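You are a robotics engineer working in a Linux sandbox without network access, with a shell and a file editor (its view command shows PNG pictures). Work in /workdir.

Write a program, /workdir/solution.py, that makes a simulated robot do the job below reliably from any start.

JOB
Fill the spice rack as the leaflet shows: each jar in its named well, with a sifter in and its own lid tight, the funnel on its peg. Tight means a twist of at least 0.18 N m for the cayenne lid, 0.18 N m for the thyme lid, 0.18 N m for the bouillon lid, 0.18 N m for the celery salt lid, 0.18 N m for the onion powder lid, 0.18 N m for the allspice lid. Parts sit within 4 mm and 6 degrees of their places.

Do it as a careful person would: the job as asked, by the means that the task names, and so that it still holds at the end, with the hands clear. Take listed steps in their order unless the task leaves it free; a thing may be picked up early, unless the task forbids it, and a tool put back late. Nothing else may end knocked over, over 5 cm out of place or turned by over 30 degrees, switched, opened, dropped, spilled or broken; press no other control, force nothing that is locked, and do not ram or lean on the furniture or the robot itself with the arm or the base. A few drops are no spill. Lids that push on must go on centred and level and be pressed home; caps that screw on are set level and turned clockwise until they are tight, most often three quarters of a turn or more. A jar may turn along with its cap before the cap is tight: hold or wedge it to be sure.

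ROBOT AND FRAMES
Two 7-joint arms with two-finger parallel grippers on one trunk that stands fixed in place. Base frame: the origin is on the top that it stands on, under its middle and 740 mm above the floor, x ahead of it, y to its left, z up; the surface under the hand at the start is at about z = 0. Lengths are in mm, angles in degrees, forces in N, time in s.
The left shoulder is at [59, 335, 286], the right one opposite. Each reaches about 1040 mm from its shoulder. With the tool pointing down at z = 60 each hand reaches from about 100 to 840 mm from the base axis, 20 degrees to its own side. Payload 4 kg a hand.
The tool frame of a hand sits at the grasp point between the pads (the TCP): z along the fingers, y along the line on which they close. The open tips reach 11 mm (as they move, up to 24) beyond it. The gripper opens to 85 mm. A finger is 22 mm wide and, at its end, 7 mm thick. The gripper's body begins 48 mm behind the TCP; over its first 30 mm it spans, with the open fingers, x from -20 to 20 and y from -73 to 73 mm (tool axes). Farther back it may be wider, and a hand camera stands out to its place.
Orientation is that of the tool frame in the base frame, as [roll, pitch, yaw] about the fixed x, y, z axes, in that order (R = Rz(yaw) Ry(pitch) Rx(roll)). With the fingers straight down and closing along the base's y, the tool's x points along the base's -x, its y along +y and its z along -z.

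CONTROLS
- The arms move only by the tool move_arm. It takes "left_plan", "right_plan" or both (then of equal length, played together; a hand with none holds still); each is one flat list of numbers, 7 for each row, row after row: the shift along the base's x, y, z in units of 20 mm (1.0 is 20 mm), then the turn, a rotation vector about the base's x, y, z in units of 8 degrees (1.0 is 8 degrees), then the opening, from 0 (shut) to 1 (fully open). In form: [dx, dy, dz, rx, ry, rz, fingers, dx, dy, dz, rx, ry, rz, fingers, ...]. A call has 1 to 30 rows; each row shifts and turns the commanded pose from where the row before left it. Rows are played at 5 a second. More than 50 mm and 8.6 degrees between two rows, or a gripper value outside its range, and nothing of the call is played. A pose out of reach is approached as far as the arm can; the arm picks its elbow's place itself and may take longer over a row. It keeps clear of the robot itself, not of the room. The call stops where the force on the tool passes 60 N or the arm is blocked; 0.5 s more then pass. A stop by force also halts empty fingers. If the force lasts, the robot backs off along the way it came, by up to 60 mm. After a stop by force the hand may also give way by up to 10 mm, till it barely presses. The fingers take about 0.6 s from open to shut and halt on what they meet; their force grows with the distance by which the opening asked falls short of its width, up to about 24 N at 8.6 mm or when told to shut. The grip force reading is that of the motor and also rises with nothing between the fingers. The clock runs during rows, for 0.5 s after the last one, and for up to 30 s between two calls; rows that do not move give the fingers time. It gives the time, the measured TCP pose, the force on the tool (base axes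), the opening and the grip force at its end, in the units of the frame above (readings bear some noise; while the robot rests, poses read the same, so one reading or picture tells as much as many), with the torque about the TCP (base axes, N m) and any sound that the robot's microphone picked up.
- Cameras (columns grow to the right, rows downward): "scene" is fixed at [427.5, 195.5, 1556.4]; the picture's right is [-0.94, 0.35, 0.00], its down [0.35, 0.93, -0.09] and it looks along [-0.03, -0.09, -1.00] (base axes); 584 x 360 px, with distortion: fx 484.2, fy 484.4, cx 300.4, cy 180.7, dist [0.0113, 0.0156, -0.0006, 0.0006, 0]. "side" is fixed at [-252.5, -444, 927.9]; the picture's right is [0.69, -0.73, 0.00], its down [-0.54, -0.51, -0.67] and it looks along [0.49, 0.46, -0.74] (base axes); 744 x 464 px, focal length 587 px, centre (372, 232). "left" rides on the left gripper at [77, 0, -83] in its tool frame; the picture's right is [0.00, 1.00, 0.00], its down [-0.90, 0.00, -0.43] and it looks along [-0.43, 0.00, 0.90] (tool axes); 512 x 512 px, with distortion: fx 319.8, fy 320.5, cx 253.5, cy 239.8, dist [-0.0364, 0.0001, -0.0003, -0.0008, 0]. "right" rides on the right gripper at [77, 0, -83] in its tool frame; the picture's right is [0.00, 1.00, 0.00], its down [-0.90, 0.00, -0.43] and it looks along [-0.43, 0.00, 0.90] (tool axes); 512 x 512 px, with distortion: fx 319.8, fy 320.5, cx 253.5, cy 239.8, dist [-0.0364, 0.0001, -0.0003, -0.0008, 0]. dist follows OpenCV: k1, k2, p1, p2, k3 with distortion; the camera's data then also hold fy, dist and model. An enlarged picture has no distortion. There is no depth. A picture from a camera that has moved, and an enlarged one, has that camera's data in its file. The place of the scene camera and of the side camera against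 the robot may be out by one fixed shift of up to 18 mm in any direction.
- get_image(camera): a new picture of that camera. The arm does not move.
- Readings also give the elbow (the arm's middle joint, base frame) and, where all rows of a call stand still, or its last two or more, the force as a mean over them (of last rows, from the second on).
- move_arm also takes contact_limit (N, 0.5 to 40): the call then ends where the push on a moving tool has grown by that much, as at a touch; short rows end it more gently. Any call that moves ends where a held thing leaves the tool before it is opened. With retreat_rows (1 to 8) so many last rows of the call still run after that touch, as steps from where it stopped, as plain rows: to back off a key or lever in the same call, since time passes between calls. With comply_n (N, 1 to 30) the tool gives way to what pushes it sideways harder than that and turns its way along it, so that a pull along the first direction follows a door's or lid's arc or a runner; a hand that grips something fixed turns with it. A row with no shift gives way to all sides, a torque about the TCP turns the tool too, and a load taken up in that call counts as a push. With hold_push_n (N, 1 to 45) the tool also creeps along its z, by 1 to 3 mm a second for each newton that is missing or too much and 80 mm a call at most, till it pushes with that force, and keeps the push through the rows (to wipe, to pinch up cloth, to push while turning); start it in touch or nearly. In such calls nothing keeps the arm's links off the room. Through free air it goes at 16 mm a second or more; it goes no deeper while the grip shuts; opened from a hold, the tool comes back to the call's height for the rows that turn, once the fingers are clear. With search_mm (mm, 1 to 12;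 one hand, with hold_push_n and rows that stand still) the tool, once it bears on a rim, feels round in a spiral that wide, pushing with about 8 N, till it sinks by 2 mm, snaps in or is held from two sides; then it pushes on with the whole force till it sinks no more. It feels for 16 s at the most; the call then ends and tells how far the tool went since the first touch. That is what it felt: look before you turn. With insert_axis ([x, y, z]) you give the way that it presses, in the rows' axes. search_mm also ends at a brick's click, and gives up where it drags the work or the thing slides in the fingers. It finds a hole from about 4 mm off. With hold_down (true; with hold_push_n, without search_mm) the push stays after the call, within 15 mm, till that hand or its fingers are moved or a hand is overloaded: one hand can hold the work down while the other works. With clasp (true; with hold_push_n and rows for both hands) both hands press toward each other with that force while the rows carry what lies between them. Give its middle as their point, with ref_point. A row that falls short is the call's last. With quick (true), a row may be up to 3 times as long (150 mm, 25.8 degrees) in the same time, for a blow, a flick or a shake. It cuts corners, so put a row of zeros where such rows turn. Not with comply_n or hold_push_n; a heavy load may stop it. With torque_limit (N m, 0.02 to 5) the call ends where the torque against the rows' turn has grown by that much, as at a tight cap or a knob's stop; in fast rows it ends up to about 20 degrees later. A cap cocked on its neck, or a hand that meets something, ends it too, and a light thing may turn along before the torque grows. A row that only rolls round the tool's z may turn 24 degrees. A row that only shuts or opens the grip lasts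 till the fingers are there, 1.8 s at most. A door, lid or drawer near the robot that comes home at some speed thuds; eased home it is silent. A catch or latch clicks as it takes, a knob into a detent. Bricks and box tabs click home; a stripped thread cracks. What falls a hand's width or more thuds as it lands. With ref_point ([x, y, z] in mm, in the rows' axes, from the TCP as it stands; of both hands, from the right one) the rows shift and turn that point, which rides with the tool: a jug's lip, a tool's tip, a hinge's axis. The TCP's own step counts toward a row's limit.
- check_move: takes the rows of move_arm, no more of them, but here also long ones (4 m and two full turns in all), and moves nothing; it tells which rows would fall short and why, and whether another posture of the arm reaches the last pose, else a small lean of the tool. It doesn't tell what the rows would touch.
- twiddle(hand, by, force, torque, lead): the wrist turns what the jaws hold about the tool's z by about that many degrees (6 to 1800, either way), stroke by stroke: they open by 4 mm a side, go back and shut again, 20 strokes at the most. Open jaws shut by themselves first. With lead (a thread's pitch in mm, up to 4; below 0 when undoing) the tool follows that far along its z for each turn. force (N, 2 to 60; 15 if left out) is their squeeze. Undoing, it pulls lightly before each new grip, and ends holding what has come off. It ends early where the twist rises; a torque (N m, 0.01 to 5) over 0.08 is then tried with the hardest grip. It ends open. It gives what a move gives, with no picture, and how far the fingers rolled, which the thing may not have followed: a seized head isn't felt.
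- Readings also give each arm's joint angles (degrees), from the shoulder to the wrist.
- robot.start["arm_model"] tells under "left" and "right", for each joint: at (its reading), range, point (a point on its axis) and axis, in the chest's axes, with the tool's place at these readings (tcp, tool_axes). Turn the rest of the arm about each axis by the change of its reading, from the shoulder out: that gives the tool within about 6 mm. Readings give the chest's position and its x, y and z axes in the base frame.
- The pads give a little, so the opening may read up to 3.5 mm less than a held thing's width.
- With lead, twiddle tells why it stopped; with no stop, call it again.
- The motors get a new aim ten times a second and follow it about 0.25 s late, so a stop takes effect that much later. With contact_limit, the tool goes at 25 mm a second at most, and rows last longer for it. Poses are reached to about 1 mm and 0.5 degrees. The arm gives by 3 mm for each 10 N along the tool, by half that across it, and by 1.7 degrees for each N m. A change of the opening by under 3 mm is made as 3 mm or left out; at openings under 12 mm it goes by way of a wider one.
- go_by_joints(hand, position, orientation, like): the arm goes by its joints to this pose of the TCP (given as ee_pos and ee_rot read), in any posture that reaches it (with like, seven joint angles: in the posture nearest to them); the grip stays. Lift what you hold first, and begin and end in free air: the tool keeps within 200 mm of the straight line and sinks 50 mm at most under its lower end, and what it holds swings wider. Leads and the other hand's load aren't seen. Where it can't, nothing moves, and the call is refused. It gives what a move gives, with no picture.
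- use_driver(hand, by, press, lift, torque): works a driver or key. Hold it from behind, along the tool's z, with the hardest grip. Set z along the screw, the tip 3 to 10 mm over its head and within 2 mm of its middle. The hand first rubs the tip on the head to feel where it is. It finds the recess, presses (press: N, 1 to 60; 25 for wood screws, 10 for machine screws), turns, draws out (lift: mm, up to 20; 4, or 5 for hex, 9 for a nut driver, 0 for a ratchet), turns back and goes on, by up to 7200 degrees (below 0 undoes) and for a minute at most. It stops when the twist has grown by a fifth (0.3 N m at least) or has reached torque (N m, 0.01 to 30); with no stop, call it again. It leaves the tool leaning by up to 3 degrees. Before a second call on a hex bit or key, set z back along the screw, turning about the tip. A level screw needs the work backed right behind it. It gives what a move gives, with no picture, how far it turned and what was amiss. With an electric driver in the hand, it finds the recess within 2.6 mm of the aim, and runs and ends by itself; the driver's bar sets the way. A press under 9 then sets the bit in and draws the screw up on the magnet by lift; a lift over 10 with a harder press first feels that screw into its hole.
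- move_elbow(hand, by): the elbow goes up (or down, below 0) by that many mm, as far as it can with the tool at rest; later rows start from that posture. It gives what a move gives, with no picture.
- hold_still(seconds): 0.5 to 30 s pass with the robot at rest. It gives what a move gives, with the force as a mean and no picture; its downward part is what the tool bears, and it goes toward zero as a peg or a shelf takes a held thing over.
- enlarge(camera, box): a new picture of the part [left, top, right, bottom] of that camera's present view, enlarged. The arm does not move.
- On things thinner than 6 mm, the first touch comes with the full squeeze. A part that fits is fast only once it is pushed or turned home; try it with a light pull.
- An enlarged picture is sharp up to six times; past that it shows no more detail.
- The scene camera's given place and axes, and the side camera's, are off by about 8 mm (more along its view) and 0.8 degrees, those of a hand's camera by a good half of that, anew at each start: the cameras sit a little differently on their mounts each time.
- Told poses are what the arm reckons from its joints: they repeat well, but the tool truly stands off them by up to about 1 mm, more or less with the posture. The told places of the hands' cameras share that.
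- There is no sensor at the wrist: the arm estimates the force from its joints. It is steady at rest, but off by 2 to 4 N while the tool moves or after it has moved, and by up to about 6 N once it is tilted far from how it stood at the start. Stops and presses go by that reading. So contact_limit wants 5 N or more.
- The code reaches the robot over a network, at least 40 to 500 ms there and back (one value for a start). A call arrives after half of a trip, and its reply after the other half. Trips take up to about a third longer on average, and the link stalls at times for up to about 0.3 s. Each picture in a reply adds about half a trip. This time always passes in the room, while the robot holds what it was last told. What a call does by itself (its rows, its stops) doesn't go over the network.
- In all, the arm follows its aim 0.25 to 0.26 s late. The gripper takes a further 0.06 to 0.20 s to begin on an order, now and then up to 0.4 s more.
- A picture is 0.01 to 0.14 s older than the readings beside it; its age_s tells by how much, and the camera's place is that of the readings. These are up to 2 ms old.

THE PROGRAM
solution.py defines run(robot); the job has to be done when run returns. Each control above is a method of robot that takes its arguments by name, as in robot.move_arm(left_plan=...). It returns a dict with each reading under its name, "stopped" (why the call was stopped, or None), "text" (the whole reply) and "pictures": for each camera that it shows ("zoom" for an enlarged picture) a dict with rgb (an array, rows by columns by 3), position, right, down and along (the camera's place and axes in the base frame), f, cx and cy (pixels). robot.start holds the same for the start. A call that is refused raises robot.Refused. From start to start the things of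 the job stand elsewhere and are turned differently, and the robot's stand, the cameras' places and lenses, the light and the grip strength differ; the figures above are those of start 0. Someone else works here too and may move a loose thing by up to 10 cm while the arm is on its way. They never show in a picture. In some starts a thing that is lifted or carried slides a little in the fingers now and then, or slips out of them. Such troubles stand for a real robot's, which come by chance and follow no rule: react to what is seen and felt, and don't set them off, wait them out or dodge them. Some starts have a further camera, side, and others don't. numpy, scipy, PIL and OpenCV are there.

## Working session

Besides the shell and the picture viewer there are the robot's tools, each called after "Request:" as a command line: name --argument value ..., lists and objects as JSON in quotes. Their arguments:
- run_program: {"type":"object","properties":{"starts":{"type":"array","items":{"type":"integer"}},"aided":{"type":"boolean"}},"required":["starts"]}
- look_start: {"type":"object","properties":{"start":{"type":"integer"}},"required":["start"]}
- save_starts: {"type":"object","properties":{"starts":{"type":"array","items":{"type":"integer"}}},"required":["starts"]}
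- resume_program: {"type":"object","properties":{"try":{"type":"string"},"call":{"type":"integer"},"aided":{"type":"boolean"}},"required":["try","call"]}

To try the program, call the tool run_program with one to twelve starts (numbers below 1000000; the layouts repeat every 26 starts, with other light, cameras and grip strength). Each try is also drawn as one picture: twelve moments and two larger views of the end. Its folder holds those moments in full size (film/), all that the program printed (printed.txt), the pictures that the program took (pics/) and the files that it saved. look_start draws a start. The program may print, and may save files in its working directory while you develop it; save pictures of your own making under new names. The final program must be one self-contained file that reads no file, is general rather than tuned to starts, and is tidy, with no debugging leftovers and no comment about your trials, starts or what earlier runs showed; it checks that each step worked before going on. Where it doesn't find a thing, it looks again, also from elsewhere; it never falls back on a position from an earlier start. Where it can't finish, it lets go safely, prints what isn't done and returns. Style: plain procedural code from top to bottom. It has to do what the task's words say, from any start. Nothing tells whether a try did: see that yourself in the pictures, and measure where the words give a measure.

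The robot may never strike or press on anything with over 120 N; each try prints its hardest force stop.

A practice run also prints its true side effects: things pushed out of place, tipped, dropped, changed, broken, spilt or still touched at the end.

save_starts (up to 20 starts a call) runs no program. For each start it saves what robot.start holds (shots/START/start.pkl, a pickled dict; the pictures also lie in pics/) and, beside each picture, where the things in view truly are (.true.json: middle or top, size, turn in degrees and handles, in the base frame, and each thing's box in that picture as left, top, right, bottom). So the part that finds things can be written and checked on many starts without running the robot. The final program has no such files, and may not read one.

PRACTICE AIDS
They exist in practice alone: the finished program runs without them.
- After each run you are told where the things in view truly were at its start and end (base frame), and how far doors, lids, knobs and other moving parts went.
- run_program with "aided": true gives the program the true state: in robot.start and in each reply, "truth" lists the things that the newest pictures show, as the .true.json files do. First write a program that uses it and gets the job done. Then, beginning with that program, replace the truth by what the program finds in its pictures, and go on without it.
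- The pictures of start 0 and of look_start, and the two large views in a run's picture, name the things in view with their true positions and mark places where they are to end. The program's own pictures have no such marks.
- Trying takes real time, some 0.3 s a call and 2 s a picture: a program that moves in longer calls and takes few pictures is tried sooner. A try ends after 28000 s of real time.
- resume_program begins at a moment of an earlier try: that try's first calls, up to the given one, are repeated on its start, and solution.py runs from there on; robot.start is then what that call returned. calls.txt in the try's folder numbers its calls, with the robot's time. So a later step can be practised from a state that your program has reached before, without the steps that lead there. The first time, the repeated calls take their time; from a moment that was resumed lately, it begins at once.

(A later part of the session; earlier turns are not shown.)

```bash
cd /workdir; ls; wc -l src/*.py; cat src/1_model.py
```

```text
dev
pics
runs
shots
solution.py
src
src_bak1
start0
v
  129 src/1_model.py
  489 src/2_vision.py
  304 src/3_motion.py
  226 src/4_look.py
  361 src/5_task.py
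 1509 total
"""Fill the spice rack: jars into their wells, sifters in, lids tight, funnel on its peg.

Lengths are in mm and angles in degrees. A place on the table is (x, y, yaw), a tool pose is
(position, rotation matrix). Everything is found with the two hand cameras.
"""
import itertools

import cv2
import numpy as np
from scipy.optimize import least_squares
from scipy.spatial.transform import Rotation

# ---------------------------------------------------------------------------------------------
# The parts and the robot
# ---------------------------------------------------------------------------------------------

# In the leaflet's order: colour of label and lid, colour of the spice, and the well's middle and
# rim height in the rack's frame (x toward the peg, y toward the high row).
SPICES = {
    "bouillon": ("yellow", "yellow", (38, 48, 62)),
    "thyme": ("green", "olive", (-32, 48, 62)),
    "cayenne": ("red", "red", (-102, 48, 62)),
    "allspice": ("orange", "brown", (38, -30, 30)),
    "onion powder": ("purple", "pale", (-32, -30, 30)),
    "celery salt": ("blue", "pale", (-102, -30, 30)),
}
WELL_HALF, WELL_DEPTH = 22.7, 18
PEG, PEG_RADIUS, PEG_TOP = (108, -30, 12), 6.5, 52
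JAR_HALF, JAR_HEIGHT, SPICE_LEVEL = 22, 82, 74
LABEL_FACE, LABEL_HALF, LABEL_FOOT, LABEL_TOP = 22.2, 18.6, 21, 61
SIFTER_RADIUS, SIFTER_HEIGHT, HOLE_RING, HOLE_RADIUS = 18.5, 15, 9.2, 2.1
LID_RADIUS, LID_HEIGHT = 22.3, 21
FUNNEL_RADIUS, FUNNEL_HEIGHT, SPOUT_BORE = 26.3, 50, 3.7

# Each kind as a column: half the side of a square one, the radius of a round one, the height.
SHAPES = {"jar": (JAR_HALF, 0, JAR_HEIGHT), "sifter": (0, SIFTER_RADIUS, SIFTER_HEIGHT),
          "lid": (0, LID_RADIUS, LID_HEIGHT), "funnel": (0, FUNNEL_RADIUS, FUNNEL_HEIGHT)}

# How each kind is taken: the finger tips' height on it, the opening on the way down, its width there.
GRIPS = {"jar": (50, 62, 44), "sifter": (9, 54, 36.8), "lid": (10.5, 62, 44.7), "funnel": (36, 40, 12.8)}
FIRST_LOOK, LAST_LOOK = 110, 45

# How each kind is fitted: its seat's height over the jar's foot, how far over the seat it meets
# the rim, how far over that it is aimed from, and the force in N that presses it home.
FITS = {"jar": (0, WELL_DEPTH, 55, 10), "sifter": (74.5, 7.5, 50, 25), "lid": (76.5, 13, 70, 10), "funnel": (0, 40, 60, 6)}
NUDGES = [np.array([[radius * np.cos(angle), radius * np.sin(angle), 0] for angle in np.arange(count) * 2 * np.pi / count])
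          for radius, count in ((0, 1), (0, 1), (1.2, 5), (2.3, 8))]

# The lids: their order, the thread, the turn of the wrist in one stroke, and the twist in N m.
LID_ORDER = ("allspice", "onion powder", "celery salt", "bouillon", "thyme", "cayenne")
THREAD_LEAD, THREAD_DEPTH, STROKE, TORQUE = 3, 5, 100, 0.3

# Colours as (hue range, saturation range) in the plane of log(R/G) and log(G/B), once the
# table's wood has been balanced to WOOD.
WOOD = np.array([191.5, 160.5, 112.0])
COLOURS = {
    "red": ((-15, 28), (0.45, 9)),
    "orange": ((28, 60), (0.72, 9)),
    "yellow": ((64, 100), (0.6, 9)),
    "green": ((112, 175), (0.25, 9)),
    "blue": ((-170, -100), (0.25, 9)),
    "purple": ((-90, -20), (0.25, 9)),
    "olive": ((76, 125), (0.24, 0.7)),
    "brown": ((18, 49), (0.22, 0.7)),
    "pale": ((45, 125), (0.06, 0.23)),
    "white": ((-181, 181), (0, 0.15)),
}

# How each jar's label and spice differ from the wood: in log(R/G), log(G/B) and log brightness.
TINTS = {
    "bouillon": ((0.13, 0.87, -0.65), (0.06, 0.56, -0.1)),
    "thyme": ((-0.43, 0.21, -0.9), (-0.12, 0.14, -0.4)),
    "cayenne": ((0.8, -0.09, -0.9), (0.74, 0.01, -0.54)),
    "allspice": ((0.6, 0.42, -0.9), (0.16, -0.01, -0.7)),
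    "onion powder": ((0.22, -0.6, -0.85), (-0.11, -0.11, 0.24)),
    "celery salt": ((-0.33, -0.69, -0.85), (-0.13, -0.13, 0.13)),
}

HANDS = ("left", "right")
FULL_OPENING = 85
UPPER_ARM, FOREARM, WRIST = 421, 314, 310

# What is known at the moment: the robot's readings, the cameras' mounts and where things are.
world = {}


def spin(yaw):
    c, s = np.cos(np.radians(yaw)), np.sin(np.radians(yaw))
    return np.array([[c, -s, 0], [s, c, 0], [0, 0, 1]])


def turn(vector):
    return Rotation.from_rotvec(vector, degrees=True).as_matrix()


def wrap(angle, period=360):
    return (angle + period / 2) % period - period / 2


def placed(points, place):
    """Points of a thing's own frame in the base frame."""
    return np.asarray(points, float) @ spin(place[2]).T + [place[0], place[1], 0]


def grid(*axes):
    return np.stack(np.meshgrid(*axes, indexing="ij"), -1).reshape(-1, len(axes)).astype(float)


def tip_reach(opening):
    """How far the finger tips stand beyond the TCP; they swing forward as they close."""
    return np.sqrt(57.5 ** 2 - (opening / 2 - 5.7) ** 2) - 33


def gripper_boxes(opening):
    """The gripper as boxes (x range, y range, z range) in the tool frame."""
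    pad, tip = opening / 2, tip_reach(opening)
    finger = [((-11, 11), (pad, pad + 7), (tip - 8, tip)),
              ((-11, 11), (pad, pad + 14), (tip - 40, tip - 8)),
              ((-15, 15), (pad + 2, pad + 31), (tip - 57, tip - 40)),
              ((-15, 15), (pad + 10, max(pad + 33, 58)), (-55, tip - 57)),
              ((-15, 15), (40, max(pad + 33, 68)), (-85, -55))]
    mirrored = [(x, (-y[1], -y[0]), z) for x, y, z in finger]
    body = [((-20, 20), (-42, 42), (-100, -48)),
            ((-55, -30), (-20, 20), (-120, -82)),
            ((62, 100), (-15, 15), (-116, -83)),
            ((35, 80), (-47, 47), (-168, -137))]
    return finger + mirrored + body
```

```bash
cd /workdir; cat src/3_motion.py
```

```text
# ---------------------------------------------------------------------------------------------
# Keeping clear. A solid is a rounded rectangle drawn out along its z: (middle, axes, half sizes,
# corner radius). A stance is (x, y, z, azimuth of the camera, lean about the closing line).
# ---------------------------------------------------------------------------------------------

def heading(azimuth, lean):
    return spin(azimuth) @ np.diag([1.0, -1, -1]) @ turn([0, lean, 0])


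def tool_at(stance):
    return np.asarray(stance[:3], float), heading(stance[3], stance[4])


def backed(stance, distance):
    """The stance drawn back along the tool's own axis."""
    return np.asarray(stance, float) - [*(distance * heading(stance[3], stance[4])[:, 2]), 0, 0]


def raised(stance, height):
    return np.asarray(stance, float) + [0, 0, height, 0, 0]


def block(place, xs, ys, zs, radius=0):
    low, high = np.array([xs, ys, zs], float).T
    return placed((low + high) / 2, place), spin(place[2]), (high - low) / 2, radius


def rod(start, end, radius):
    start, end = np.array(start, float), np.array(end, float)
    axes = np.linalg.svd([end - start])[2][::-1].T
    return (start + end) / 2, axes, np.array([0, 0, np.linalg.norm(end - start) / 2]), radius


def distances(points, solid):
    middle, axes, half, radius = solid
    q = abs((points - middle) @ axes) - half
    flat = np.hypot(*np.maximum(q[..., :2], 0).T).T + np.minimum(q[..., :2].max(-1), 0) - radius
    return np.hypot(np.maximum(flat, 0), np.maximum(q[..., 2], 0)) + np.minimum(np.maximum(flat, q[..., 2]), 0)


def thing_solid(thing):
    pose = thing["pose"]
    half, radius, height = SHAPES[thing["kind"]]
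    return block(pose[[0, 1, 5]], (-half, half), (-half, half), (pose[2], pose[2] + height), radius)


def rack_solids(rack):
    return [block(rack, (-140, 140), (-80, 80), (0, PEG[2])), block(rack, (-140, 76), (-80, 3), (0, 30)),
            block(rack, (-140, 76), (3, 80), (0, 62)), block(rack, (PEG[0],) * 2, (PEG[1],) * 2, (0, PEG_TOP), 6)]


def leaflet_solids(leaflet):
    """The leaning sheet with its prop, and the wall behind it."""
    axes = spin(leaflet[2]) @ turn([62, 0, 0])
    sheet = placed([0, 0, 0], leaflet) + axes @ [0, 150, -15], axes, np.array([215, 155, 20]), 0
    return [sheet, block(leaflet, (-215, 215), (110, 200), (0, 200)), block(leaflet, (-2000, 2000), (215, 600), (0, 1500))]


def shoulder(hand):
    return np.array([60.0, 332 if hand == "left" else -332, 286])


MAST = rod((-12, 0, 105), (-200, 0, 850), 19)


def fixtures():
    """What stays where it is: the camera mast, the arms' columns, the rack and the leaflet."""
    solids = [block((0, 0, 0), (-116, 73), (-30, 30), (80, 110)), rod((0, 0, 0), (0, 0, 50), 50),
              rod((0, 0, 0), (0, 0, 100), 35), MAST]
    solids += [rod(shoulder(hand) * [1, 1, 0], shoulder(hand) + [0, 0, 50], 52) for hand in HANDS]
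    if world["rack"] is not None:
        solids += rack_solids(world["rack"])
    if world["leaflet"] is not None:
        solids += leaflet_solids(world["leaflet"])
    return solids


def arm_solids(hand):
    position, axes = tool(hand)
    elbow, wrist = reading(hand, "elbow"), position - WRIST * axes[:, 2]
    return [rod(shoulder(hand), elbow, 60), rod(elbow, wrist, 55), rod(wrist, position + 25 * axes[:, 2], 100)]


def obstacles(apart_from=None):
    return fixtures() + [thing_solid(thing) for thing in world["things"] if not thing["hand"] and thing is not apart_from]


def box_points(box, spacing):
    return grid(*(np.linspace(low, high, int(np.ceil((high - low) / spacing)) + 1) for low, high in box))


def hand_points(opening, thing=None):
    """Points all over the hand, and over a thing that it holds, in the tool frame."""
    boxes = gripper_boxes(opening)
    points = [box_points(box, 12) for box in boxes[:10]] + [box_points(box, 24) for box in boxes[10:]]
    points += [arc(40 if z > -170 else 55, z, ANY, count=12)[:, 0] for z in range(-100, -WRIST - 50, -35)]
    if thing:
        offset, lean = thing["grip"]
        points.append(body_points(thing["kind"]) @ heading(0, lean) + offset)
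    return np.vstack(points)


def clearance(stances, points, solids):
    """The least distance from the hand's points to any solid in each of these stances."""
    cloud = np.array([points @ axes.T + position for position, axes in map(tool_at, stances)])
    middles = (cloud.max(1) + cloud.min(1)) / 2
    spread = np.linalg.norm(cloud - middles[:, None], axis=2).max(1)
    least = np.full(len(cloud), 60.0)
    for solid in solids:
        near = distances(middles, solid) - spread < least
        if near.any():
            least[near] = np.minimum(least[near], distances(cloud[near], solid).min(1))
    return least


def wrist_from_shoulder(hand, stance):
    return backed(stance, WRIST)[:3] - shoulder(hand)


def wrist_turn(hand, stance):
    """The camera's azimuth against the direction from the shoulder to the wrist."""
    return wrap(stance[3] - bearing(wrist_from_shoulder(hand, stance)))


def arm_angles(wrist):
    """The upper arm's tilt from upright and the elbow's bend, with the elbow straight over the arm."""
    span = np.linalg.norm(wrist)
    at_shoulder = np.arccos((UPPER_ARM ** 2 + span ** 2 - FOREARM ** 2) / (2 * UPPER_ARM * span))
    bend = np.arccos((span ** 2 - UPPER_ARM ** 2 - FOREARM ** 2) / (2 * UPPER_ARM * FOREARM))
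    return np.degrees([np.arccos(wrist[2] / span) - at_shoulder, bend])


def arm_allows(hand, stance, margin=0):
    """Whether the wrist is neither too near the shoulder nor too far, with the arm clear of the mast."""
    wrist = wrist_from_shoulder(hand, stance)
    if not 244 + 2 * margin < np.linalg.norm(wrist) < 728 - margin:
        return False
    elbow = spin(bearing(wrist)) @ turn([0, arm_angles(wrist)[0], 0]) @ [0, 0, UPPER_ARM]
    return distances(shoulder(hand) + np.linspace([elbow / 2, elbow], [elbow, wrist], 8), MAST).min() > 55 + margin


def in_reach(hand, stance):
    wrist = wrist_from_shoulder(hand, stance)
    return (np.hypot(*wrist[:2]) > 130 and abs(bearing(wrist)) < 155 and abs(wrist_turn(hand, stance)) <= 150
            and arm_allows(hand, stance, 6))


# ---------------------------------------------------------------------------------------------
# Moving
# ---------------------------------------------------------------------------------------------

def other_hand(hand):
    return HANDS[1 - HANDS.index(hand)]


def call(control, **arguments):
    try:
        reply = getattr(world["robot"], control)(**arguments)
    except world["robot"].Refused as refusal:
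        return {"stopped": f"refused: {refusal}"}
    world["readings"].update(reply)
    return reply


def reading(hand, name):
    return np.array(world["readings"][hand + "_" + name], float)


def tool(hand):
    return reading(hand, "ee_pos"), Rotation.from_euler("xyz", reading(hand, "ee_rot"), degrees=True).as_matrix()


def stance_of(hand):
    position, axes = tool(hand)
    return np.array([*position, bearing(axes[:, 1]) + 90, np.degrees(np.arctan2(axes[2, 0], -axes[2, 2]))])


def turn_now(hand):
    """The wrist's present turn, counted the way that its last joint is wound."""
    joint = reading(hand, "joint angles")[6] * (-1 if hand == "left" else 1)
    return joint + wrap(wrist_turn(hand, stance_of(hand)) - joint)


def rows_through(hand, poses, opening):
    rows, (position, axes) = [], tool(hand)
    for next_position, next_axes in poses:
        rotation = Rotation.from_matrix(next_axes @ axes.T).as_rotvec(degrees=True)
        count = int(max(np.linalg.norm(next_position - position) / 49.5, np.linalg.norm(rotation) / 8.5)) + 1
        rows += [[*(next_position - position) / 20 / count, *rotation / 8 / count, opening / FULL_OPENING]] * count
        position, axes = next_position, next_axes
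    return np.array(rows)


def play(hand, stances, **options):
    """Take the tool through these stances; gives why it stopped short, or None."""
    rows = rows_through(hand, map(tool_at, stances), world["opening"][hand])
    for first in range(0, len(rows), 30):
        stopped = call("move_arm", **{hand + "_plan": rows[first:first + 30].ravel().tolist()}, **options)["stopped"]
        if stopped:
            return stopped
    return None


def line(start, end, step=45):
    start, end = np.array(start, float), np.array(end, float)
    end[3] = start[3] + wrap(end[3] - start[3])
    count = int(max(np.linalg.norm((end - start)[:3]) / step, np.hypot(*(end - start)[3:]) / 8)) + 1
    return list(np.linspace(start, end, count + 1)[1:])


def slide(hand, stance, step=45, **options):
    """Go straight to a stance nearby."""
    return play(hand, line(stance_of(hand), stance, step), **options)


def set_fingers(hand, opening):
    world["opening"][hand] = opening
    call("move_arm", **{hand + "_plan": [0, 0, 0, 0, 0, 0, opening / FULL_OPENING]})


def square_elbow(hand):
    """Bring the elbow back over the arm if it has wandered off and the empty hand has room."""
    stance, side = stance_of(hand), -1 if hand == "left" else 1
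    if abs(reading(hand, "joint angles")[2]) < 25 or held(hand) or not in_reach(hand, stance):
        return
    if clearance([stance], hand_points(FULL_OPENING), obstacles() + arm_solids(other_hand(hand)))[0] < 45:
        return
    wrist = wrist_from_shoulder(hand, stance)
    lift, bend = arm_angles(wrist)
    joints = np.round([side * bearing(wrist), lift, 0, bend, 0, 180 - lift - bend, side * wrist_turn(hand, stance)], 1)
    call("go_by_joints", hand=hand, position=stance[:3].tolist(), orientation=reading(hand, "ee_rot").tolist(), like=joints.tolist())


def swing(hand, start, end, first_turn, draw_in):
    """Stances along which the wrist swings round the shoulder, drawn in by so much on the way."""
    ends = []
    for stance, turned in ((start, first_turn), (end, wrist_turn(hand, end))):
        wrist = wrist_from_shoulder(hand, stance)
        ends.append([np.hypot(*wrist[:2]), bearing(wrist), wrist[2], turned, stance[4]])
    shares = np.linspace(0, 1, 81)
    radius, around, height, turned, lean = np.linspace(*ends, len(shares)).T
    least = np.sqrt(np.maximum(265 ** 2 - height ** 2, 140 ** 2))
    radius -= np.clip(radius - least, 0, draw_in * np.minimum(1.5 * np.sin(np.pi * shares), 1))
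    wrists = shoulder(hand) + np.stack([radius * np.cos(np.radians(around)), radius * np.sin(np.radians(around)), height], 1)
    fine = np.array([backed(s, -WRIST) for s in np.column_stack([wrists, around + turned, lean])])
    steps = np.diff(fine, axis=0)
    effort = np.r_[0, np.cumsum(np.maximum(np.linalg.norm(steps[:, :3], axis=1) / 47, np.hypot(*steps[:, 3:].T) / 8.1))]
    marks = np.linspace(0, effort[-1], int(effort[-1]) + 2)[1:]
    return list(np.array([np.interp(marks, effort, column) for column in fine.T]).T)


def passable(hand, stances, points, solids, room):
    return all(arm_allows(hand, s) for s in stances) and clearance(stances, points, solids).min() >= room


def way_up(hand, stance, level, points, solids):
    """Where the hand gets clear to from a stance on rising to a level: along its axis, straight up or aslant."""
    if stance[2] >= level:
        return stance
    room = min(clearance([stance], points, solids)[0] - 2, 8)
    axis = heading(*stance[3:])[:, 2]
    inward = bearing(-wrist_from_shoulder(hand, stance))
    slants = [spin(inward + turned) @ [0.6, 0, 1] for turned in (0, 45, -45, 90, -90, 135, -135, 180)]
    for direction in [axis / axis[2], np.array([0, 0, 1])] + slants:
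        top = stance + [*direction * (level - stance[2]), 0, 0]
        if passable(hand, line(stance, top, 12), points, solids, room) and clearance([top], points, solids)[0] > 25:
            return top
    return None


def route(hand, goal):
    """Stances that lead to the goal well clear of everything known, or None."""
    start = stance_of(hand)
    points = hand_points(max(world["opening"][hand], reading(hand, "grip_width")), held(hand))
    solids = obstacles() + arm_solids(other_hand(hand))
    if clearance([goal], points, solids)[0] < 0:
        return None
    for level in (0, 170, 240, 320, 420):
        up, down = (way_up(hand, stance, level, points, solids) for stance in (start, goal))
        if up is None or down is None:
            continue
        room = np.clip(clearance([up, down], points, solids).min() - 2, 15, 30)
        for draw_in in (0, 120, 300):
            across = swing(hand, up, down, turn_now(hand) + wrap(wrist_turn(hand, up) - turn_now(hand)), draw_in)
            if passable(hand, across, points, solids, room):
                return line(start, up) * (up is not start) + across + line(down, goal) * (down is not goal)
    return None


def travel(hand, goal):
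    """Go to a stance anywhere; tells whether the tool got there."""
    stances = route(hand, np.asarray(goal, float))
    if stances is None:
        return False
    play(hand, stances)
    square_elbow(hand)
    miss = stance_of(hand) - goal
    return np.linalg.norm(miss[:3]) < 6 and abs(wrap(miss[3:])).max() < 3


def held(hand):
    return next((thing for thing in world["things"] if thing["hand"] == hand), None)
```

```bash
cd /workdir; cat src/5_task.py
```

```text
# ---------------------------------------------------------------------------------------------
# Picking up and setting down. A grip is the held thing's foot in the tool frame and the lean at
# which the tool holds it upright.
# ---------------------------------------------------------------------------------------------

def grasp_stance(thing, azimuth, lean):
    height, _, width = GRIPS[thing["kind"]]
    return backed([*thing["pose"][:3] + [0, 0, height], azimuth, lean], tip_reach(width))


def grip_on(hand, pose):
    position, axes = tool(hand)
    foot, top = (posed(np.array([[0, 0, 0], [0, 0, 1]]), pose) - position) @ axes
    return foot, np.degrees(np.arctan2((top - foot)[0], -(top - foot)[2]))


def held_pose(thing):
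    (position, axes), stance = tool(thing["hand"]), stance_of(thing["hand"])
    return np.array([*position + axes @ thing["grip"][0], 0, thing["grip"][1] - stance[4], stance[3]])


def holding_stance(grip, foot, azimuth):
    """The stance in which a thing held by this grip stands upright with its foot at that point."""
    return np.array([*foot[:3] - heading(azimuth, grip[1]) @ grip[0], azimuth, grip[1]])


def holds(hand, kind):
    return abs(reading(hand, "grip_width") - GRIPS[kind][2]) < 4


def ranked(hand, stances, opening, solids, rises):
    """The stances that the hand can come down to along its own axis, each with a cost, best first."""
    stances = [s for s in stances if all(in_reach(hand, backed(s, rise)) for rise in rises)]
    if not stances:
        return []
    points, parked = hand_points(opening), shoulder(other_hand(hand))
    solids = solids + [rod(parked, parked + [0, 0, 480], 90)]
    rooms = np.min([clearance([backed(s, rise) for s in stances], points, solids) for rise in rises], 0)
    spans = [np.linalg.norm(wrist_from_shoulder(hand, backed(s, rises[-1]))) for s in stances]
    costs = [40 / min(room, 20) + abs(wrist_turn(hand, s)) / 60 + abs(s[4]) / 10 + max(span - 670, 290 - span, 0) / 10
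             if room > 2 else np.inf for s, room, span in zip(stances, rooms, spans)]
    return [(costs[i], stances[i]) for i in np.argsort(costs) if costs[i] < np.inf]


def grasps(hand, thing, leans):
    azimuths = thing["pose"][5] + np.arange(0, 360, 90 if thing["kind"] == "jar" else 15)
    stances = [grasp_stance(thing, azimuth, lean) for lean in leans for azimuth in azimuths]
    stances = [s for s in stances if not any(h == hand and abs(wrap(s[3:] - failed[3:])).max() < 8 for h, failed in thing["failed"])]
    return ranked(hand, stances, GRIPS[thing["kind"]][1], obstacles(thing), (0, 25, 60, FIRST_LOOK))


def locate(view, thing):
    """A thing's pose from close by, or None if it isn't at its place."""
    kind, spice = thing["kind"], thing["spice"]
    pose, score = recognise(view, kind, spice, thing["pose"], thing["pose"][5] + np.arange(-15, 16, 3))
    if kind == "jar":
        finer, fit = measure(view, kind, spice, pose, (2, 2, 0, 0, 0, 4), 2.5)
        pose = finer if fit > 0.6 else pose
    note("locate", kind, spice, pose[[0, 1, 5]], (pose - thing["pose"])[[0, 1, 5]], score)
    return pose if score > 0.6 else None


def pick_up(hand, thing, stance):
    """Take a thing from the table, looking twice on the way down; tells whether the hand has it."""
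    kind = thing["kind"]
    world["opening"][hand] = GRIPS[kind][1]
    if not travel(hand, backed(stance, FIRST_LOOK)):
        thing["failed"].append((hand, stance))
        return False
    for rise in (LAST_LOOK, 0):
        view, expected = snapshot(hand), thing["pose"]
        if rise:
            take_note([view])
        pose = locate(view, thing) if any(other is thing for other in world["things"]) else None
        twist = wrap(pose[5] - expected[5], 90) if pose is not None and kind == "jar" else 0
        if pose is None or np.hypot(*(pose - expected)[:2]) > 8 or abs(twist) > 16:
            slide(hand, backed(stance, FIRST_LOOK))
            if pose is None:
                lose(hand, thing)
            else:
                thing["pose"] = pose
            return False
        thing["pose"] = pose
        stance = grasp_stance(thing, stance[3] + twist, stance[4])
        if slide(hand, backed(stance, rise), 15, contact_limit=7):
            break
    else:
        set_fingers(hand, 0)
        if holds(hand, kind):
            offset, lean = grip_on(hand, thing["pose"])
            thing.update(hand=hand, grip=(offset, lean))
            slide(hand, raised(stance, 20), 10)
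            return True
        set_fingers(hand, GRIPS[kind][1])
    note("grasp failed", kind, stance_of(hand) - stance, reading(hand, "grip_width"))
    thing["failed"].append((hand, stance))
    slide(hand, backed(stance, FIRST_LOOK))
    return False


def still_holds(hand, thing):
    """Whether the thing is still in the hand; if it has slipped out, look for it."""
    if holds(hand, thing["kind"]):
        return True
    note("slipped", thing["kind"], stance_of(hand), reading(hand, "grip_width"))
    thing["pose"], thing["hand"] = held_pose(thing), None
    world["things"] = without(world["things"], thing)
    look_for([thing], hand, thing["pose"])
    return False


def let_go(hand, thing, rise):
    thing["pose"], thing["hand"], thing["failed"] = held_pose(thing), None, []
    set_fingers(hand, GRIPS[thing["kind"]][2] + 12)
    slide(hand, backed(stance_of(hand), rise), 25)


def free_spots():
    """Bare places on the table among the things that stood there, each with the room round it."""
    ground = np.array(world["ground"])
    hull = cv2.convexHull(np.float32([*ground, world["rack"][:2]]))
    spots = grid(*(np.arange(low, high, 30) for low, high in zip(ground.min(0), ground.max(0))), [0])
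    spots = np.array([s for s in spots if cv2.pointPolygonTest(hull, tuple(s[:2]), True) > 15
                      and np.hypot(*(ground - s[:2]).T).min() < 110] + [[*place, 0] for place in ground])
    rooms = np.min([distances(spots + [0, 0, z], solid) for solid in obstacles() for z in (10, 90)], 0)
    return [(spot, room) for spot, room in zip(spots, rooms) if room > 35]


def set_down(hand, thing, takers):
    """Stand the held thing on a bare spot, if possible one where one of the takers gets it from straight above."""
    def rough_cost(spot, room):
        reaches = {h: np.hypot(*(spot - shoulder(h))[:2]) for h in HANDS}
        return (np.linalg.norm(spot - tool(hand)[0]) / 60 - min(room, 90) / 5 + max(reaches[hand] - 620, 0) / 5
                + 50 * (not any(280 < reaches[taker] < 650 for taker in takers)))

    solids, options = obstacles(), []
    for spot, room in sorted(free_spots(), key=lambda free: rough_cost(*free))[:24]:
        stances = [holding_stance(thing["grip"], spot, azimuth) for azimuth in range(0, 360, 30)]
        for cost, stance in ranked(hand, stances, GRIPS[thing["kind"]][1], solids, (0, 25, 60, FIRST_LOOK))[:2]:
            there = dict(thing, pose=standing((*spot[:2], stance[3])), failed=[])
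            next_cost = min([c for taker in takers for c, _ in grasps(taker, there, [0])[:1]] + [50])
            options.append((rough_cost(spot, room) + cost + next_cost, stance))
    for _, stance in sorted(options, key=lambda option: option[0]):
        park(other_hand(hand), [stance])
        if travel(hand, raised(stance, 20)) or not holds(hand, thing["kind"]):
            break
    if still_holds(hand, thing):
        slide(hand, raised(stance_of(hand), -held_pose(thing)[2] - 10), 3, contact_limit=6)
        let_go(hand, thing, FIRST_LOOK)
        thing["pose"] = standing(thing["pose"][[0, 1, 5]])


# ---------------------------------------------------------------------------------------------
# Fitting the parts into the rack
# ---------------------------------------------------------------------------------------------

def seat_pose(kind, spice):
    """Where a part's foot rests in the rack; for a lid, where it meets the thread."""
    foot = PEG if kind == "funnel" else np.add(SPICES[spice][2], (0, 0, FITS[kind][0] - WELL_DEPTH))
    return np.array([*placed(foot, world["rack"]), 0, 0, world["rack"][2]])


def placings(hand, kind, spice):
    """Azimuths at which the hand can fit a part, each with a cost, best first."""
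    part = {"kind": kind, "pose": seat_pose(kind, spice)}
    turns = {"lid": (90 + STROKE / 2, 270 + STROKE / 2), "funnel": (0, 90, 180, 270)}.get(kind, (90, 270))
    stances = [grasp_stance(part, part["pose"][5] + turned, 0) for turned in turns]
    if kind == "lid":
        stances = [s for s in stances if wrist_turn(hand, s) - STROKE > -160]
    return [(cost, stance[3]) for cost, stance in ranked(hand, stances, GRIPS[kind][2] + 10, fixtures(), (0, sum(FITS[kind][1:3])))]


def move_rack(place):
    """Take the rack, and all that is in it, to be at this place."""
    for thing in world["things"]:
        if thing["seat"]:
            inside = (thing["pose"][:3] - [*world["rack"][:2], 0]) @ spin(world["rack"][2])
            thing["pose"] = np.array([*placed(inside, place), 0, 0, place[2]])
    world["rack"] = place


def rack_pose(view, place, doubt):
    filled = [thing for thing in world["things"] if thing["seat"]]
    empty = [spice for spice in SPICES if not any(thing["seat"] == ("jar", spice) for thing in filled)]
    shape = np.vstack([rack_outline(empty), peg_outline()])
    return fit_outline(hiding(view, filled), shape, standing(place), (doubt, doubt, 1, 0, 0, doubt / 3), doubt)


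def find_rack_again(hand):
    for view in views_round(hand, world["rack"], (300,) * 4):
        score, place = find_rack(view)
        if score > 0.4:
            move_rack(place)
            pose, fit = rack_pose(view, place, 5)
            if fit > 0.45:
                move_rack(pose[[0, 1, 5]])
                return


def take_aim(hand, thing, spice):
    """Measure the held part and its seat in one picture; gives the seat's pose, or None if it isn't seen."""
    view, kind = snapshot(hand), thing["kind"]
    pose, fit = measure(view, kind, thing["spice"], held_pose(thing), (4, 4, 1, 0, 3, 0), 3)
    before = thing["grip"]
    if fit > 0.5:
        thing["grip"] = grip_on(hand, pose)
    note("held", kind, thing["grip"][0] - before[0], thing["grip"][1] - before[1], fit)
    thing["pose"], seat = held_pose(thing), seat_pose(kind, spice)
    view = hiding(view, [thing])
    if kind in ("jar", "funnel"):
        pose, fit = rack_pose(view, world["rack"], 3)
        if fit > 0.45:
            move_rack(pose[[0, 1, 5]])
        found = seat_pose(kind, spice) + [0, 0, pose[2], 0, 0, 0]
    else:
        below = "jar" if kind == "sifter" else "sifter"
        start = seat_pose(below, spice)
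        nearer = [t for t in world["things"] if t["seat"] and np.hypot(*(t["pose"][:2] - view["place"][:2]))
                  < np.hypot(*(start[:2] - view["place"][:2])) - 10]
        pose, fit = measure(hiding(view, nearer), below, spice, start, (3, 3, 1, 0, 0, 1), 3)
        found = seat + [*(pose - start)[:3], 0, 0, 0]
    note("seat", kind, spice, found - seat, fit)
    return found if fit > 0.45 else None


def press(hand, force):
    call("move_arm", **{hand + "_plan": [0.0] * 7 * 6}, hold_push_n=force)


def insert(hand, thing, seat, azimuth, nudges):
    """Ease the part down into its seat, a little to one side and another if it lands on the rim."""
    _, entry, _, force = FITS[thing["kind"]]
    gap = entry + 4
    for nudge in nudges:
        stance = holding_stance(thing["grip"], seat[:3] + nudge, azimuth)
        slide(hand, raised(stance, gap + 4), 20)
        play(hand, [raised(stance, z) for z in np.arange(gap + 1, -6, -3)], contact_limit=8)
        touch = held_pose(thing)[2] - seat[2]
        if touch < entry - 2.5 and holds(hand, thing["kind"]):
            press(hand, force)
        gap = held_pose(thing)[2] - seat[2]
        note("insert", thing["kind"], nudge[:2], "touch", touch, "gap", gap, stance_of(hand) - stance, reading(hand, "ft_force"))
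        if not holds(hand, thing["kind"]):
            return False
        if gap < 2.7:
            return True
    return False


def tighten(hand, lid):
    """Screw the seated lid home; tells whether the twist rose to the torque."""
    lid["pose"], stance = held_pose(lid), stance_of(hand)
    lid["pose"][:2] -= tool(hand)[1][:2, 1] * lid["grip"][0][1]
    set_fingers(hand, GRIPS["lid"][2] + 9)
    slide(hand, grasp_stance(lid, stance[3], 0))
    for _ in range(3):
        reply = call("twiddle", hand=hand, by=720, force=20, torque=TORQUE, lead=THREAD_LEAD)
        note("twiddle", reply.get("fingers rolled"), reply["stopped"], stance_of(hand) - stance)
        world["opening"][hand] = float(reading(hand, "grip_width"))
        if "rose to the torque" in (reply["stopped"] or ""):
            return True
    return False


def put_in(hand, thing, spice):
    """Fit the held part into the rack and check it; tells whether it is in."""
    kind = thing["kind"]
    _, entry, hover, _ = FITS[kind]
    for nudges in NUDGES:
        for _, azimuth in placings(hand, kind, spice):
            arrived = travel(hand, raised(holding_stance(thing["grip"], seat_pose(kind, spice), azimuth), entry + hover))
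            if not still_holds(hand, thing):
                return False
            if arrived:
                break
        else:
            return False
        seat = take_aim(hand, thing, spice)
        if seat is None:
            find_rack_again(hand)
            continue
        azimuth += wrap(seat[5] + 90 - azimuth, 90) * (kind == "jar")
        if insert(hand, thing, seat, azimuth, nudges):
            break
        slide(hand, raised(stance_of(hand), hover), 20)
    else:
        return False
    tight = kind != "lid" or tighten(hand, thing)
    if kind == "lid":
        seat[2] -= THREAD_DEPTH
        slide(hand, raised(stance_of(hand), 60), 25)
    else:
        let_go(hand, thing, 60)
    thing.update(hand=None, seat=(kind, spice), pose=seat)
    pose, fit = measure(snapshot(hand), kind, thing["spice"], seat, (2, 2, 3, 0, 0, 1), 3)
    note("check", kind, spice, pose - seat, fit)
    return tight and fit > 0.5 and np.linalg.norm((pose - seat)[:3]) < 3.5


# ---------------------------------------------------------------------------------------------
# The job
# ---------------------------------------------------------------------------------------------

def best_grasp(things, takers):
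    """Best is a hand that can also fit the part; else it is brought within such a hand's reach first."""
    for hands, leans in ((takers, [0]), (HANDS, [0]), (HANDS, [-15, -25, -35, -45, 15, 30])):
        options = [(cost + takers.get(hand, 0) + 2 * (hand != world["hand"]), thing, hand, stance)
                   for thing in things for hand in hands for cost, stance in grasps(hand, thing, leans)[:1]]
        if options:
            return min(options, key=lambda option: option[0])[1:]
    return None


def fit_part(kind, spice):
    """Find a part, take it and fit it; tells whether that worked."""
    sort = sort_for(kind, spice)
    for _ in range(12):
        if not any(is_like(thing, sort) for thing in filter(is_loose, world["things"])):
            look_for([sort], world["hand"])
        things = [thing for thing in filter(is_loose, world["things"]) if is_like(thing, sort)]
        takers = {hand: cost for hand in HANDS for cost, _ in placings(hand, kind, spice)[:1]}
        choice = best_grasp(things, takers) if takers else None
        if choice is None:
            return False
        thing, hand, stance = choice
        note("take", kind, spice, hand, stance)
        world["hand"] = hand
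        park(other_hand(hand), [stance])
        if not pick_up(hand, thing, stance) or not still_holds(hand, thing):
            continue
        if hand in takers and stance[4] == 0 and put_in(hand, thing, spice):
            return True
        if thing["seat"]:
            return False
        if thing["hand"]:
            set_down(hand, thing, takers)
    return False


def run(robot):
    world.update(robot=robot, readings=dict(robot.start), opening=dict.fromkeys(HANDS, FULL_OPENING), hand=HANDS[0],
                 wood={}, mount={hand: np.zeros(6) for hand in HANDS}, calibrated=False,
                 rack=None, leaflet=None, things=[], misses=[], ground=[])
    if not get_bearings():
        print("Nothing is done: the rack was not found.")
        return
    steps = ([("jar", spice) for spice in SPICES] + [("sifter", spice) for spice in SPICES]
             + [("lid", spice) for spice in LID_ORDER] + [("funnel", None)])
    look_for([sort_for(*step) for step in steps], world["hand"])
    undone = []
    for kind, spice in steps:
        if any(spice == other for _, other in undone) or not fit_part(kind, spice):
            undone.append((kind, spice))
    for hand in (world["hand"], other_hand(world["hand"])):
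        park(hand)
    if undone:
        print("Not done:", ", ".join(f"{spice} {kind}" if spice else kind for kind, spice in undone))
    else:
        print("The rack is filled.")
```

```bash
cd /workdir; cat src/4_look.py; cat dev/rec.py; cat dev/build.py
```

```text
# ---------------------------------------------------------------------------------------------
# Looking around
# ---------------------------------------------------------------------------------------------

def snapshot(hand):
    picture = call("get_image", camera=hand)["pictures"][hand]
    if hand not in world["wood"]:
        world["wood"][hand] = wood_colour([picture])
    return make_view(picture, world["wood"][hand], world["mount"][hand], tool(hand), reading(hand, "grip_width"))


def usable(hand, stances, room=25):
    """Those of the stances that the empty hand can take."""
    stances = [s for s in stances if in_reach(hand, s)]
    if not stances:
        return []
    gaps = clearance(stances, hand_points(FULL_OPENING), obstacles() + arm_solids(other_hand(hand)))
    return [s for s, gap in zip(stances, gaps) if gap >= room]


def around_shoulder(hand, radius, around, height, turned=0):
    """An upright stance; around counts outward from straight ahead."""
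    around *= 1 if hand == "left" else -1
    return np.array([*(shoulder(hand) + spin(around) @ [radius, 0, 0])[:2], height, around + turned, 0])


def viewpoint(point, height, azimuth):
    """The upright stance that brings a point to the middle of the picture's open part."""
    return np.array([*(point[:2] + spin(azimuth)[:2, 0] * (0.22 * height - 65)), height, azimuth, 0])


def park(hand, work=()):
    """Take the hand out of the way, high up on its own side and far from the places of work."""
    def distance(stance):
        return min([np.hypot(*(stance[:2] - place[:2])) for place in [world["rack"], *work]] + [420])

    places = [around_shoulder(hand, radius, around, 380) for around in (45, 70, 20, 95, -10, -35) for radius in (320, 240, 170)]
    places = sorted(usable(hand, places, 45), key=lambda place: -distance(place))
    if any(np.linalg.norm(place[:3] - tool(hand)[0]) < 10 and distance(place) > distance(places[0]) - 30 for place in places):
        return
    any(travel(hand, place) for place in places)


def views_from(hand, choices):
    """A picture from the first usable stance of each list."""
    world["opening"][hand] = FULL_OPENING if not held(hand) else 0
    for stances in choices:
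        if any(travel(hand, stance) for stance in usable(hand, stances, 35)[:2]):
            yield snapshot(hand)


def views_round(hand, point, heights):
    """Pictures of a place from all round."""
    outward, sense = bearing(point[:2] - shoulder(hand)[:2]), -1 if turn_now(hand) > 0 else 1
    return views_from(hand, [[viewpoint(point, z, outward + sense * turned) for z in (height, 200, 330, 420)]
                             for turned, height in zip((-135, -45, 45, 135), heights)])


def sweep(hand, height, turned, angles):
    """Pictures from a circle round the shoulder, drawn in where something is in the way."""
    turned *= 1 if hand == "left" else -1
    return views_from(hand, [[around_shoulder(hand, radius, around, height, turned) for radius in (400, 310, 220)]
                             for around in angles])


def first_views():
    """Draw both hands up and back, where nothing can be in the way, and look over the table."""
    for hand in sorted(HANDS, key=lambda h: -abs(tool(h)[0][1])):
        start, goal = stance_of(hand), np.array([260, 220 if hand == "left" else -220, 460, 180, -10])
        up = raised(start, max(340 - start[2], 0))
        play(hand, [up] + swing(hand, up, goal, turn_now(hand), 0))
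        square_elbow(hand)
    return {hand: [snapshot(hand)] for hand in HANDS}


def calibrate(hand, views):
    """Fit the camera's mount, and with it the rack's place, to all views that show the empty rack."""
    shape, sightings = rack_outline(), []
    for view in views:
        score, place = find_rack(view)
        if score > 0.6:
            pose, fit = fit_outline(view, shape, standing(place), (8, 8, 6, 1.5, 1.5, 3), 4)
            if fit > 0.6:
                sightings.append((view, find_edges(view, shape, pose, 1.5), pose[[0, 1, 5]]))
    sightings = [s for s in sightings if np.hypot(*(s[2] - sightings[-1][2])[:2]) < 30]
    if not sightings:
        return
    known = world["calibrated"] and np.hypot(*(world["rack"] - sightings[-1][2])[:2]) < 15

    def misses(figures):
        mount, place, strays = figures[:6], figures[6:9], figures[9:].reshape(-1, 3)
        parts = [edge_misses(mounted(view, mount), shape, standing(place) + [*stray, 0, 0, 0], edges)[edges[2] > 0.06]
                 for (view, edges, _), stray in zip(sightings, strays)]
        return np.concatenate([np.arcsinh(part / 0.4) * 0.4 / 0.6 for part in parts]
                              + [mount / [3, 3, 4, 0.5, 0.5, 0.5], strays.ravel() / 0.4,
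                                 known * wrap(place - world["rack"]) / [0.7, 0.7, 0.2]])

    figures = least_squares(misses, np.r_[np.zeros(6), sightings[-1][2], np.zeros(3 * len(sightings))]).x
    world["mount"][hand] = figures[:6]
    if not known and len(sightings) > 2:
        world["rack"], world["calibrated"] = figures[6:9], True


def get_bearings():
    """Find the rack, the leaflet and the loose things, and calibrate both cameras; tells whether the rack is there."""
    views = first_views()
    score, rack = max((find_rack(views[hand][0]) for hand in HANDS), key=lambda found: found[0])
    for hand, around in itertools.product(HANDS, (-40, 0, 40)):
        if score < 0.6:
            for view in views_from(hand, [[around_shoulder(hand, 200, around, 480)]]):
                views[hand].append(view)
                score, rack = max((score, rack), find_rack(view), key=lambda found: found[0])
    if score < 0.6:
        return False
    score, leaflet = find_leaflet(views["left"] + views["right"], rack)
    if score < 0.25:
        away = rack[2] + (0 if (spin(rack[2]) @ [0, 1, 0])[:2] @ rack[:2] > 0 else 180)
        leaflet = np.array([*placed((0, 100, 0), (*rack[:2], away))[:2], away])
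    world.update(rack=rack, leaflet=leaflet)
    for hand in sorted(HANDS, key=lambda h: np.hypot(*(rack - shoulder(h))[:2])):
        park(other_hand(hand))
        views[hand] += views_round(hand, placed((-32, 0, 0), world["rack"]), (260, 180, 260, 180))
        views[hand] += sweep(hand, 400, 90, (-85, -45, -5, 35, 75, 115))
        calibrate(hand, views[hand])
    take_note([mounted(view, world["mount"][hand]) for hand in HANDS for view in views[hand]])
    return True


# ---------------------------------------------------------------------------------------------
# Keeping track of the things
# ---------------------------------------------------------------------------------------------

def sort_for(kind, spice):
    """The sort of thing that a step needs; the sifters are all alike."""
    return {"kind": kind, "spice": None if kind == "sifter" else spice}


def is_like(one, other, within=None):
    alike = (one["kind"], one["spice"]) == (other["kind"], other["spice"])
    return alike and (within is None or np.hypot(*(one["pose"] - other["pose"])[:2]) < within)


def without(things, thing):
    return [other for other in things if other is not thing]


def is_loose(thing):
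    return not thing["hand"] and not thing["seat"]


def one_is_missing(sort):
    return sum(is_like(sort, thing) for thing in world["things"]) < (len(SPICES) if sort["kind"] == "sifter" else 1)


def explained(sighting, solids):
    """Whether the line of sight through a sighting's top meets one of these solids."""
    camera = sighting["camera"]
    ray = sighting["pose"][:3] + [0, 0, SHAPES[sighting["kind"]][2] - 6] - camera
    points = camera + np.linspace(0.2, -camera[2] / ray[2], 100)[:, None] * ray
    return any(distances(points, solid).min() < 0 for solid in solids)


def evidence(sightings):
    return max(s["score"] for s in sightings) + 0.03 * min(len(sightings) - 1, 3)


def take_note(views):
    """Bring the list of loose things up to date with what these views show."""
    solids = fixtures() + [thing_solid(thing) for thing in world["things"] if thing["seat"]]
    sightings = [s for view in views for s in find_things(view)
                 if not explained(s, solids) and sum(is_like(s, miss, 15) for miss in world["misses"]) < 2]
    unseen = []
    for thing in filter(is_loose, world["things"]):
        same = [s for s in sightings if is_like(s, thing, 8) and s["score"] > 0.7]
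        if same:
            thing["pose"] = max(same, key=lambda s: s["score"])["pose"]
            solids.append(thing_solid(thing))
        else:
            unseen.append(thing)
    sightings = [s for s in sightings if not explained(s, solids)]
    while sightings:
        group = max(([other for other in sightings if is_like(s, other, 10)] for s in sightings), key=evidence)
        if evidence(group) < 0.82:
            return
        best = max(group, key=lambda s: s["score"])
        found = {"kind": best["kind"], "spice": best["spice"], "hand": None, "seat": None, "failed": [],
                 "pose": np.r_[np.median([s["pose"][:2] for s in group], 0), best["pose"][2:]]}
        gone = [t for t in unseen if is_like(t, found, 35) or (not one_is_missing(found) and is_like(t, found, 150)
                and any(in_sight(view, posed(body_points(t["kind"]), t["pose"])).all() for view in views))]
        if gone:
            thing = min(gone, key=lambda t: np.linalg.norm((t["pose"] - found["pose"])[:2]))
            world["things"], unseen = without(world["things"], thing), without(unseen, thing)
        accepted = one_is_missing(found)
        if accepted:
            world["things"].append(found)
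            world["ground"].append(found["pose"][:2])
        sightings = [s for s in sightings if not is_like(s, found, 10) and s is not best
                     and not (accepted and explained(s, [thing_solid(found)]))]


def look_for(sorts, hand, near=None):
    """Look from one place after another, round a place or all over, until none of these sorts is missing."""
    for hand in (hand, other_hand(hand)):
        if not any(map(one_is_missing, sorts)):
            break
        if near is None:
            park(other_hand(hand))
            views = itertools.chain(sweep(hand, 300, -90, (135, 100, 65, 30, -5, -40, -70, -100, -130)),
                                    sweep(hand, 330, 0, (-130, -100, -65, -30, 5, 40, 75, 110)))
        else:
            park(other_hand(hand), [near])
            above = [viewpoint(near, z, stance_of(hand)[3]) for z in (260, 330)]
            views = itertools.chain(views_from(hand, [above]), views_round(hand, near, (300,) * 4))
        for view in views:
            take_note([view])
            if not any(map(one_is_missing, sorts)):
                break


def lose(hand, thing):
    """Strike a thing that isn't where it was thought to be off the list, and look for it nearby."""
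    world["things"] = without(world["things"], thing)
    world["misses"].append(thing)
    look_for([thing], hand, thing["pose"])


import pickle, time, traceback
np.set_printoptions(precision=1, suppress=True, linewidth=200)
REC=[]; LOG=open('log.txt','w')
def note(*a):
    s=f"{world['readings']['t']:7.1f} "+' '.join(f'{x:.2f}' if isinstance(x,(float,np.floating)) else str(x) for x in a)
    LOG.write(s+'\n'); LOG.flush()
    if a[0] in ('slipped','grasp failed','STOP','FAILED','lose'): print(s[:150])
_snapshot=snapshot
def snapshot(hand):
    v=_snapshot(hand)
    REC.append(dict(hand=hand,tool=tool(hand),opening=float(reading(hand,'grip_width')),t=world['readings']['t'],joints=reading(hand,'joint angles'),tag=traceback.extract_stack()[-2].name,
                    things=[dict(t) for t in world['things']],rack=world.get('rack')))
    note('pic',len(REC)-1,hand,REC[-1]['tag'])
    return v
def dump():
    pickle.dump(dict(rec=REC,**{k:world.get(k) for k in ('wood','mount','rack','leaflet','things')}),open('rec.pkl','wb'))
_call=call
def call(control,**k):
    r=_call(control,**k); s=r.get('stopped')
    if s and 'changed by as much' not in s and control!='twiddle': note('STOP',control,[stance_of(h) for h in HANDS if h+'_plan' in k or k.get('hand')==h],s[:200])
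    if control=='go_by_joints': note('elbow',k['hand'],reading(k['hand'],'joint angles'))
    for l in r.get('text','').splitlines():
        if 'sound' in l or 'heard' in l or 'microphone' in l: note('sound',l)
    return r
_travel=travel
def travel(hand,goal):
    ok=_travel(hand,goal)
    if not ok: note('NO TRAVEL',hand,np.array(goal),'at',stance_of(hand),reading(hand,'joint angles'))
    return ok
_lose=lose
def lose(hand,thing):
    note('lose',thing['kind'],thing['spice'],thing['pose'][:2]); _lose(hand,thing)
_fit_part=fit_part
def fit_part(kind,spice):
    ok=_fit_part(kind,spice); note('done' if ok else 'FAILED',kind,spice); dump(); return ok
_get=get_bearings
def get_bearings():
    ok=_get(); note('bearings',world['rack'],world['leaflet'],len(world['things']),world['mount']); dump()
    for t in world['things']: note('   ',t['kind'],t['spice'],t['pose'][[0,1,5]])
    return ok
_run=run
def run(robot):
    try: _run(robot)
    except Exception: print(traceback.format_exc()[-900:]); dump()
    print('t',world['readings']['t'])
import sys; sys.path.insert(0,'/workdir/dev')
from lib import build
if len(sys.argv)>1:
    parts=[int(c) for c in sys.argv[2]] if len(sys.argv)>2 else None
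    s=build(parts)+'\n\n'+open(sys.argv[1]).read()
else: s=build()
compile(s,'solution.py','exec'); open('/workdir/solution.py','w').write(s); print(len(s.splitlines()),'lines')
```

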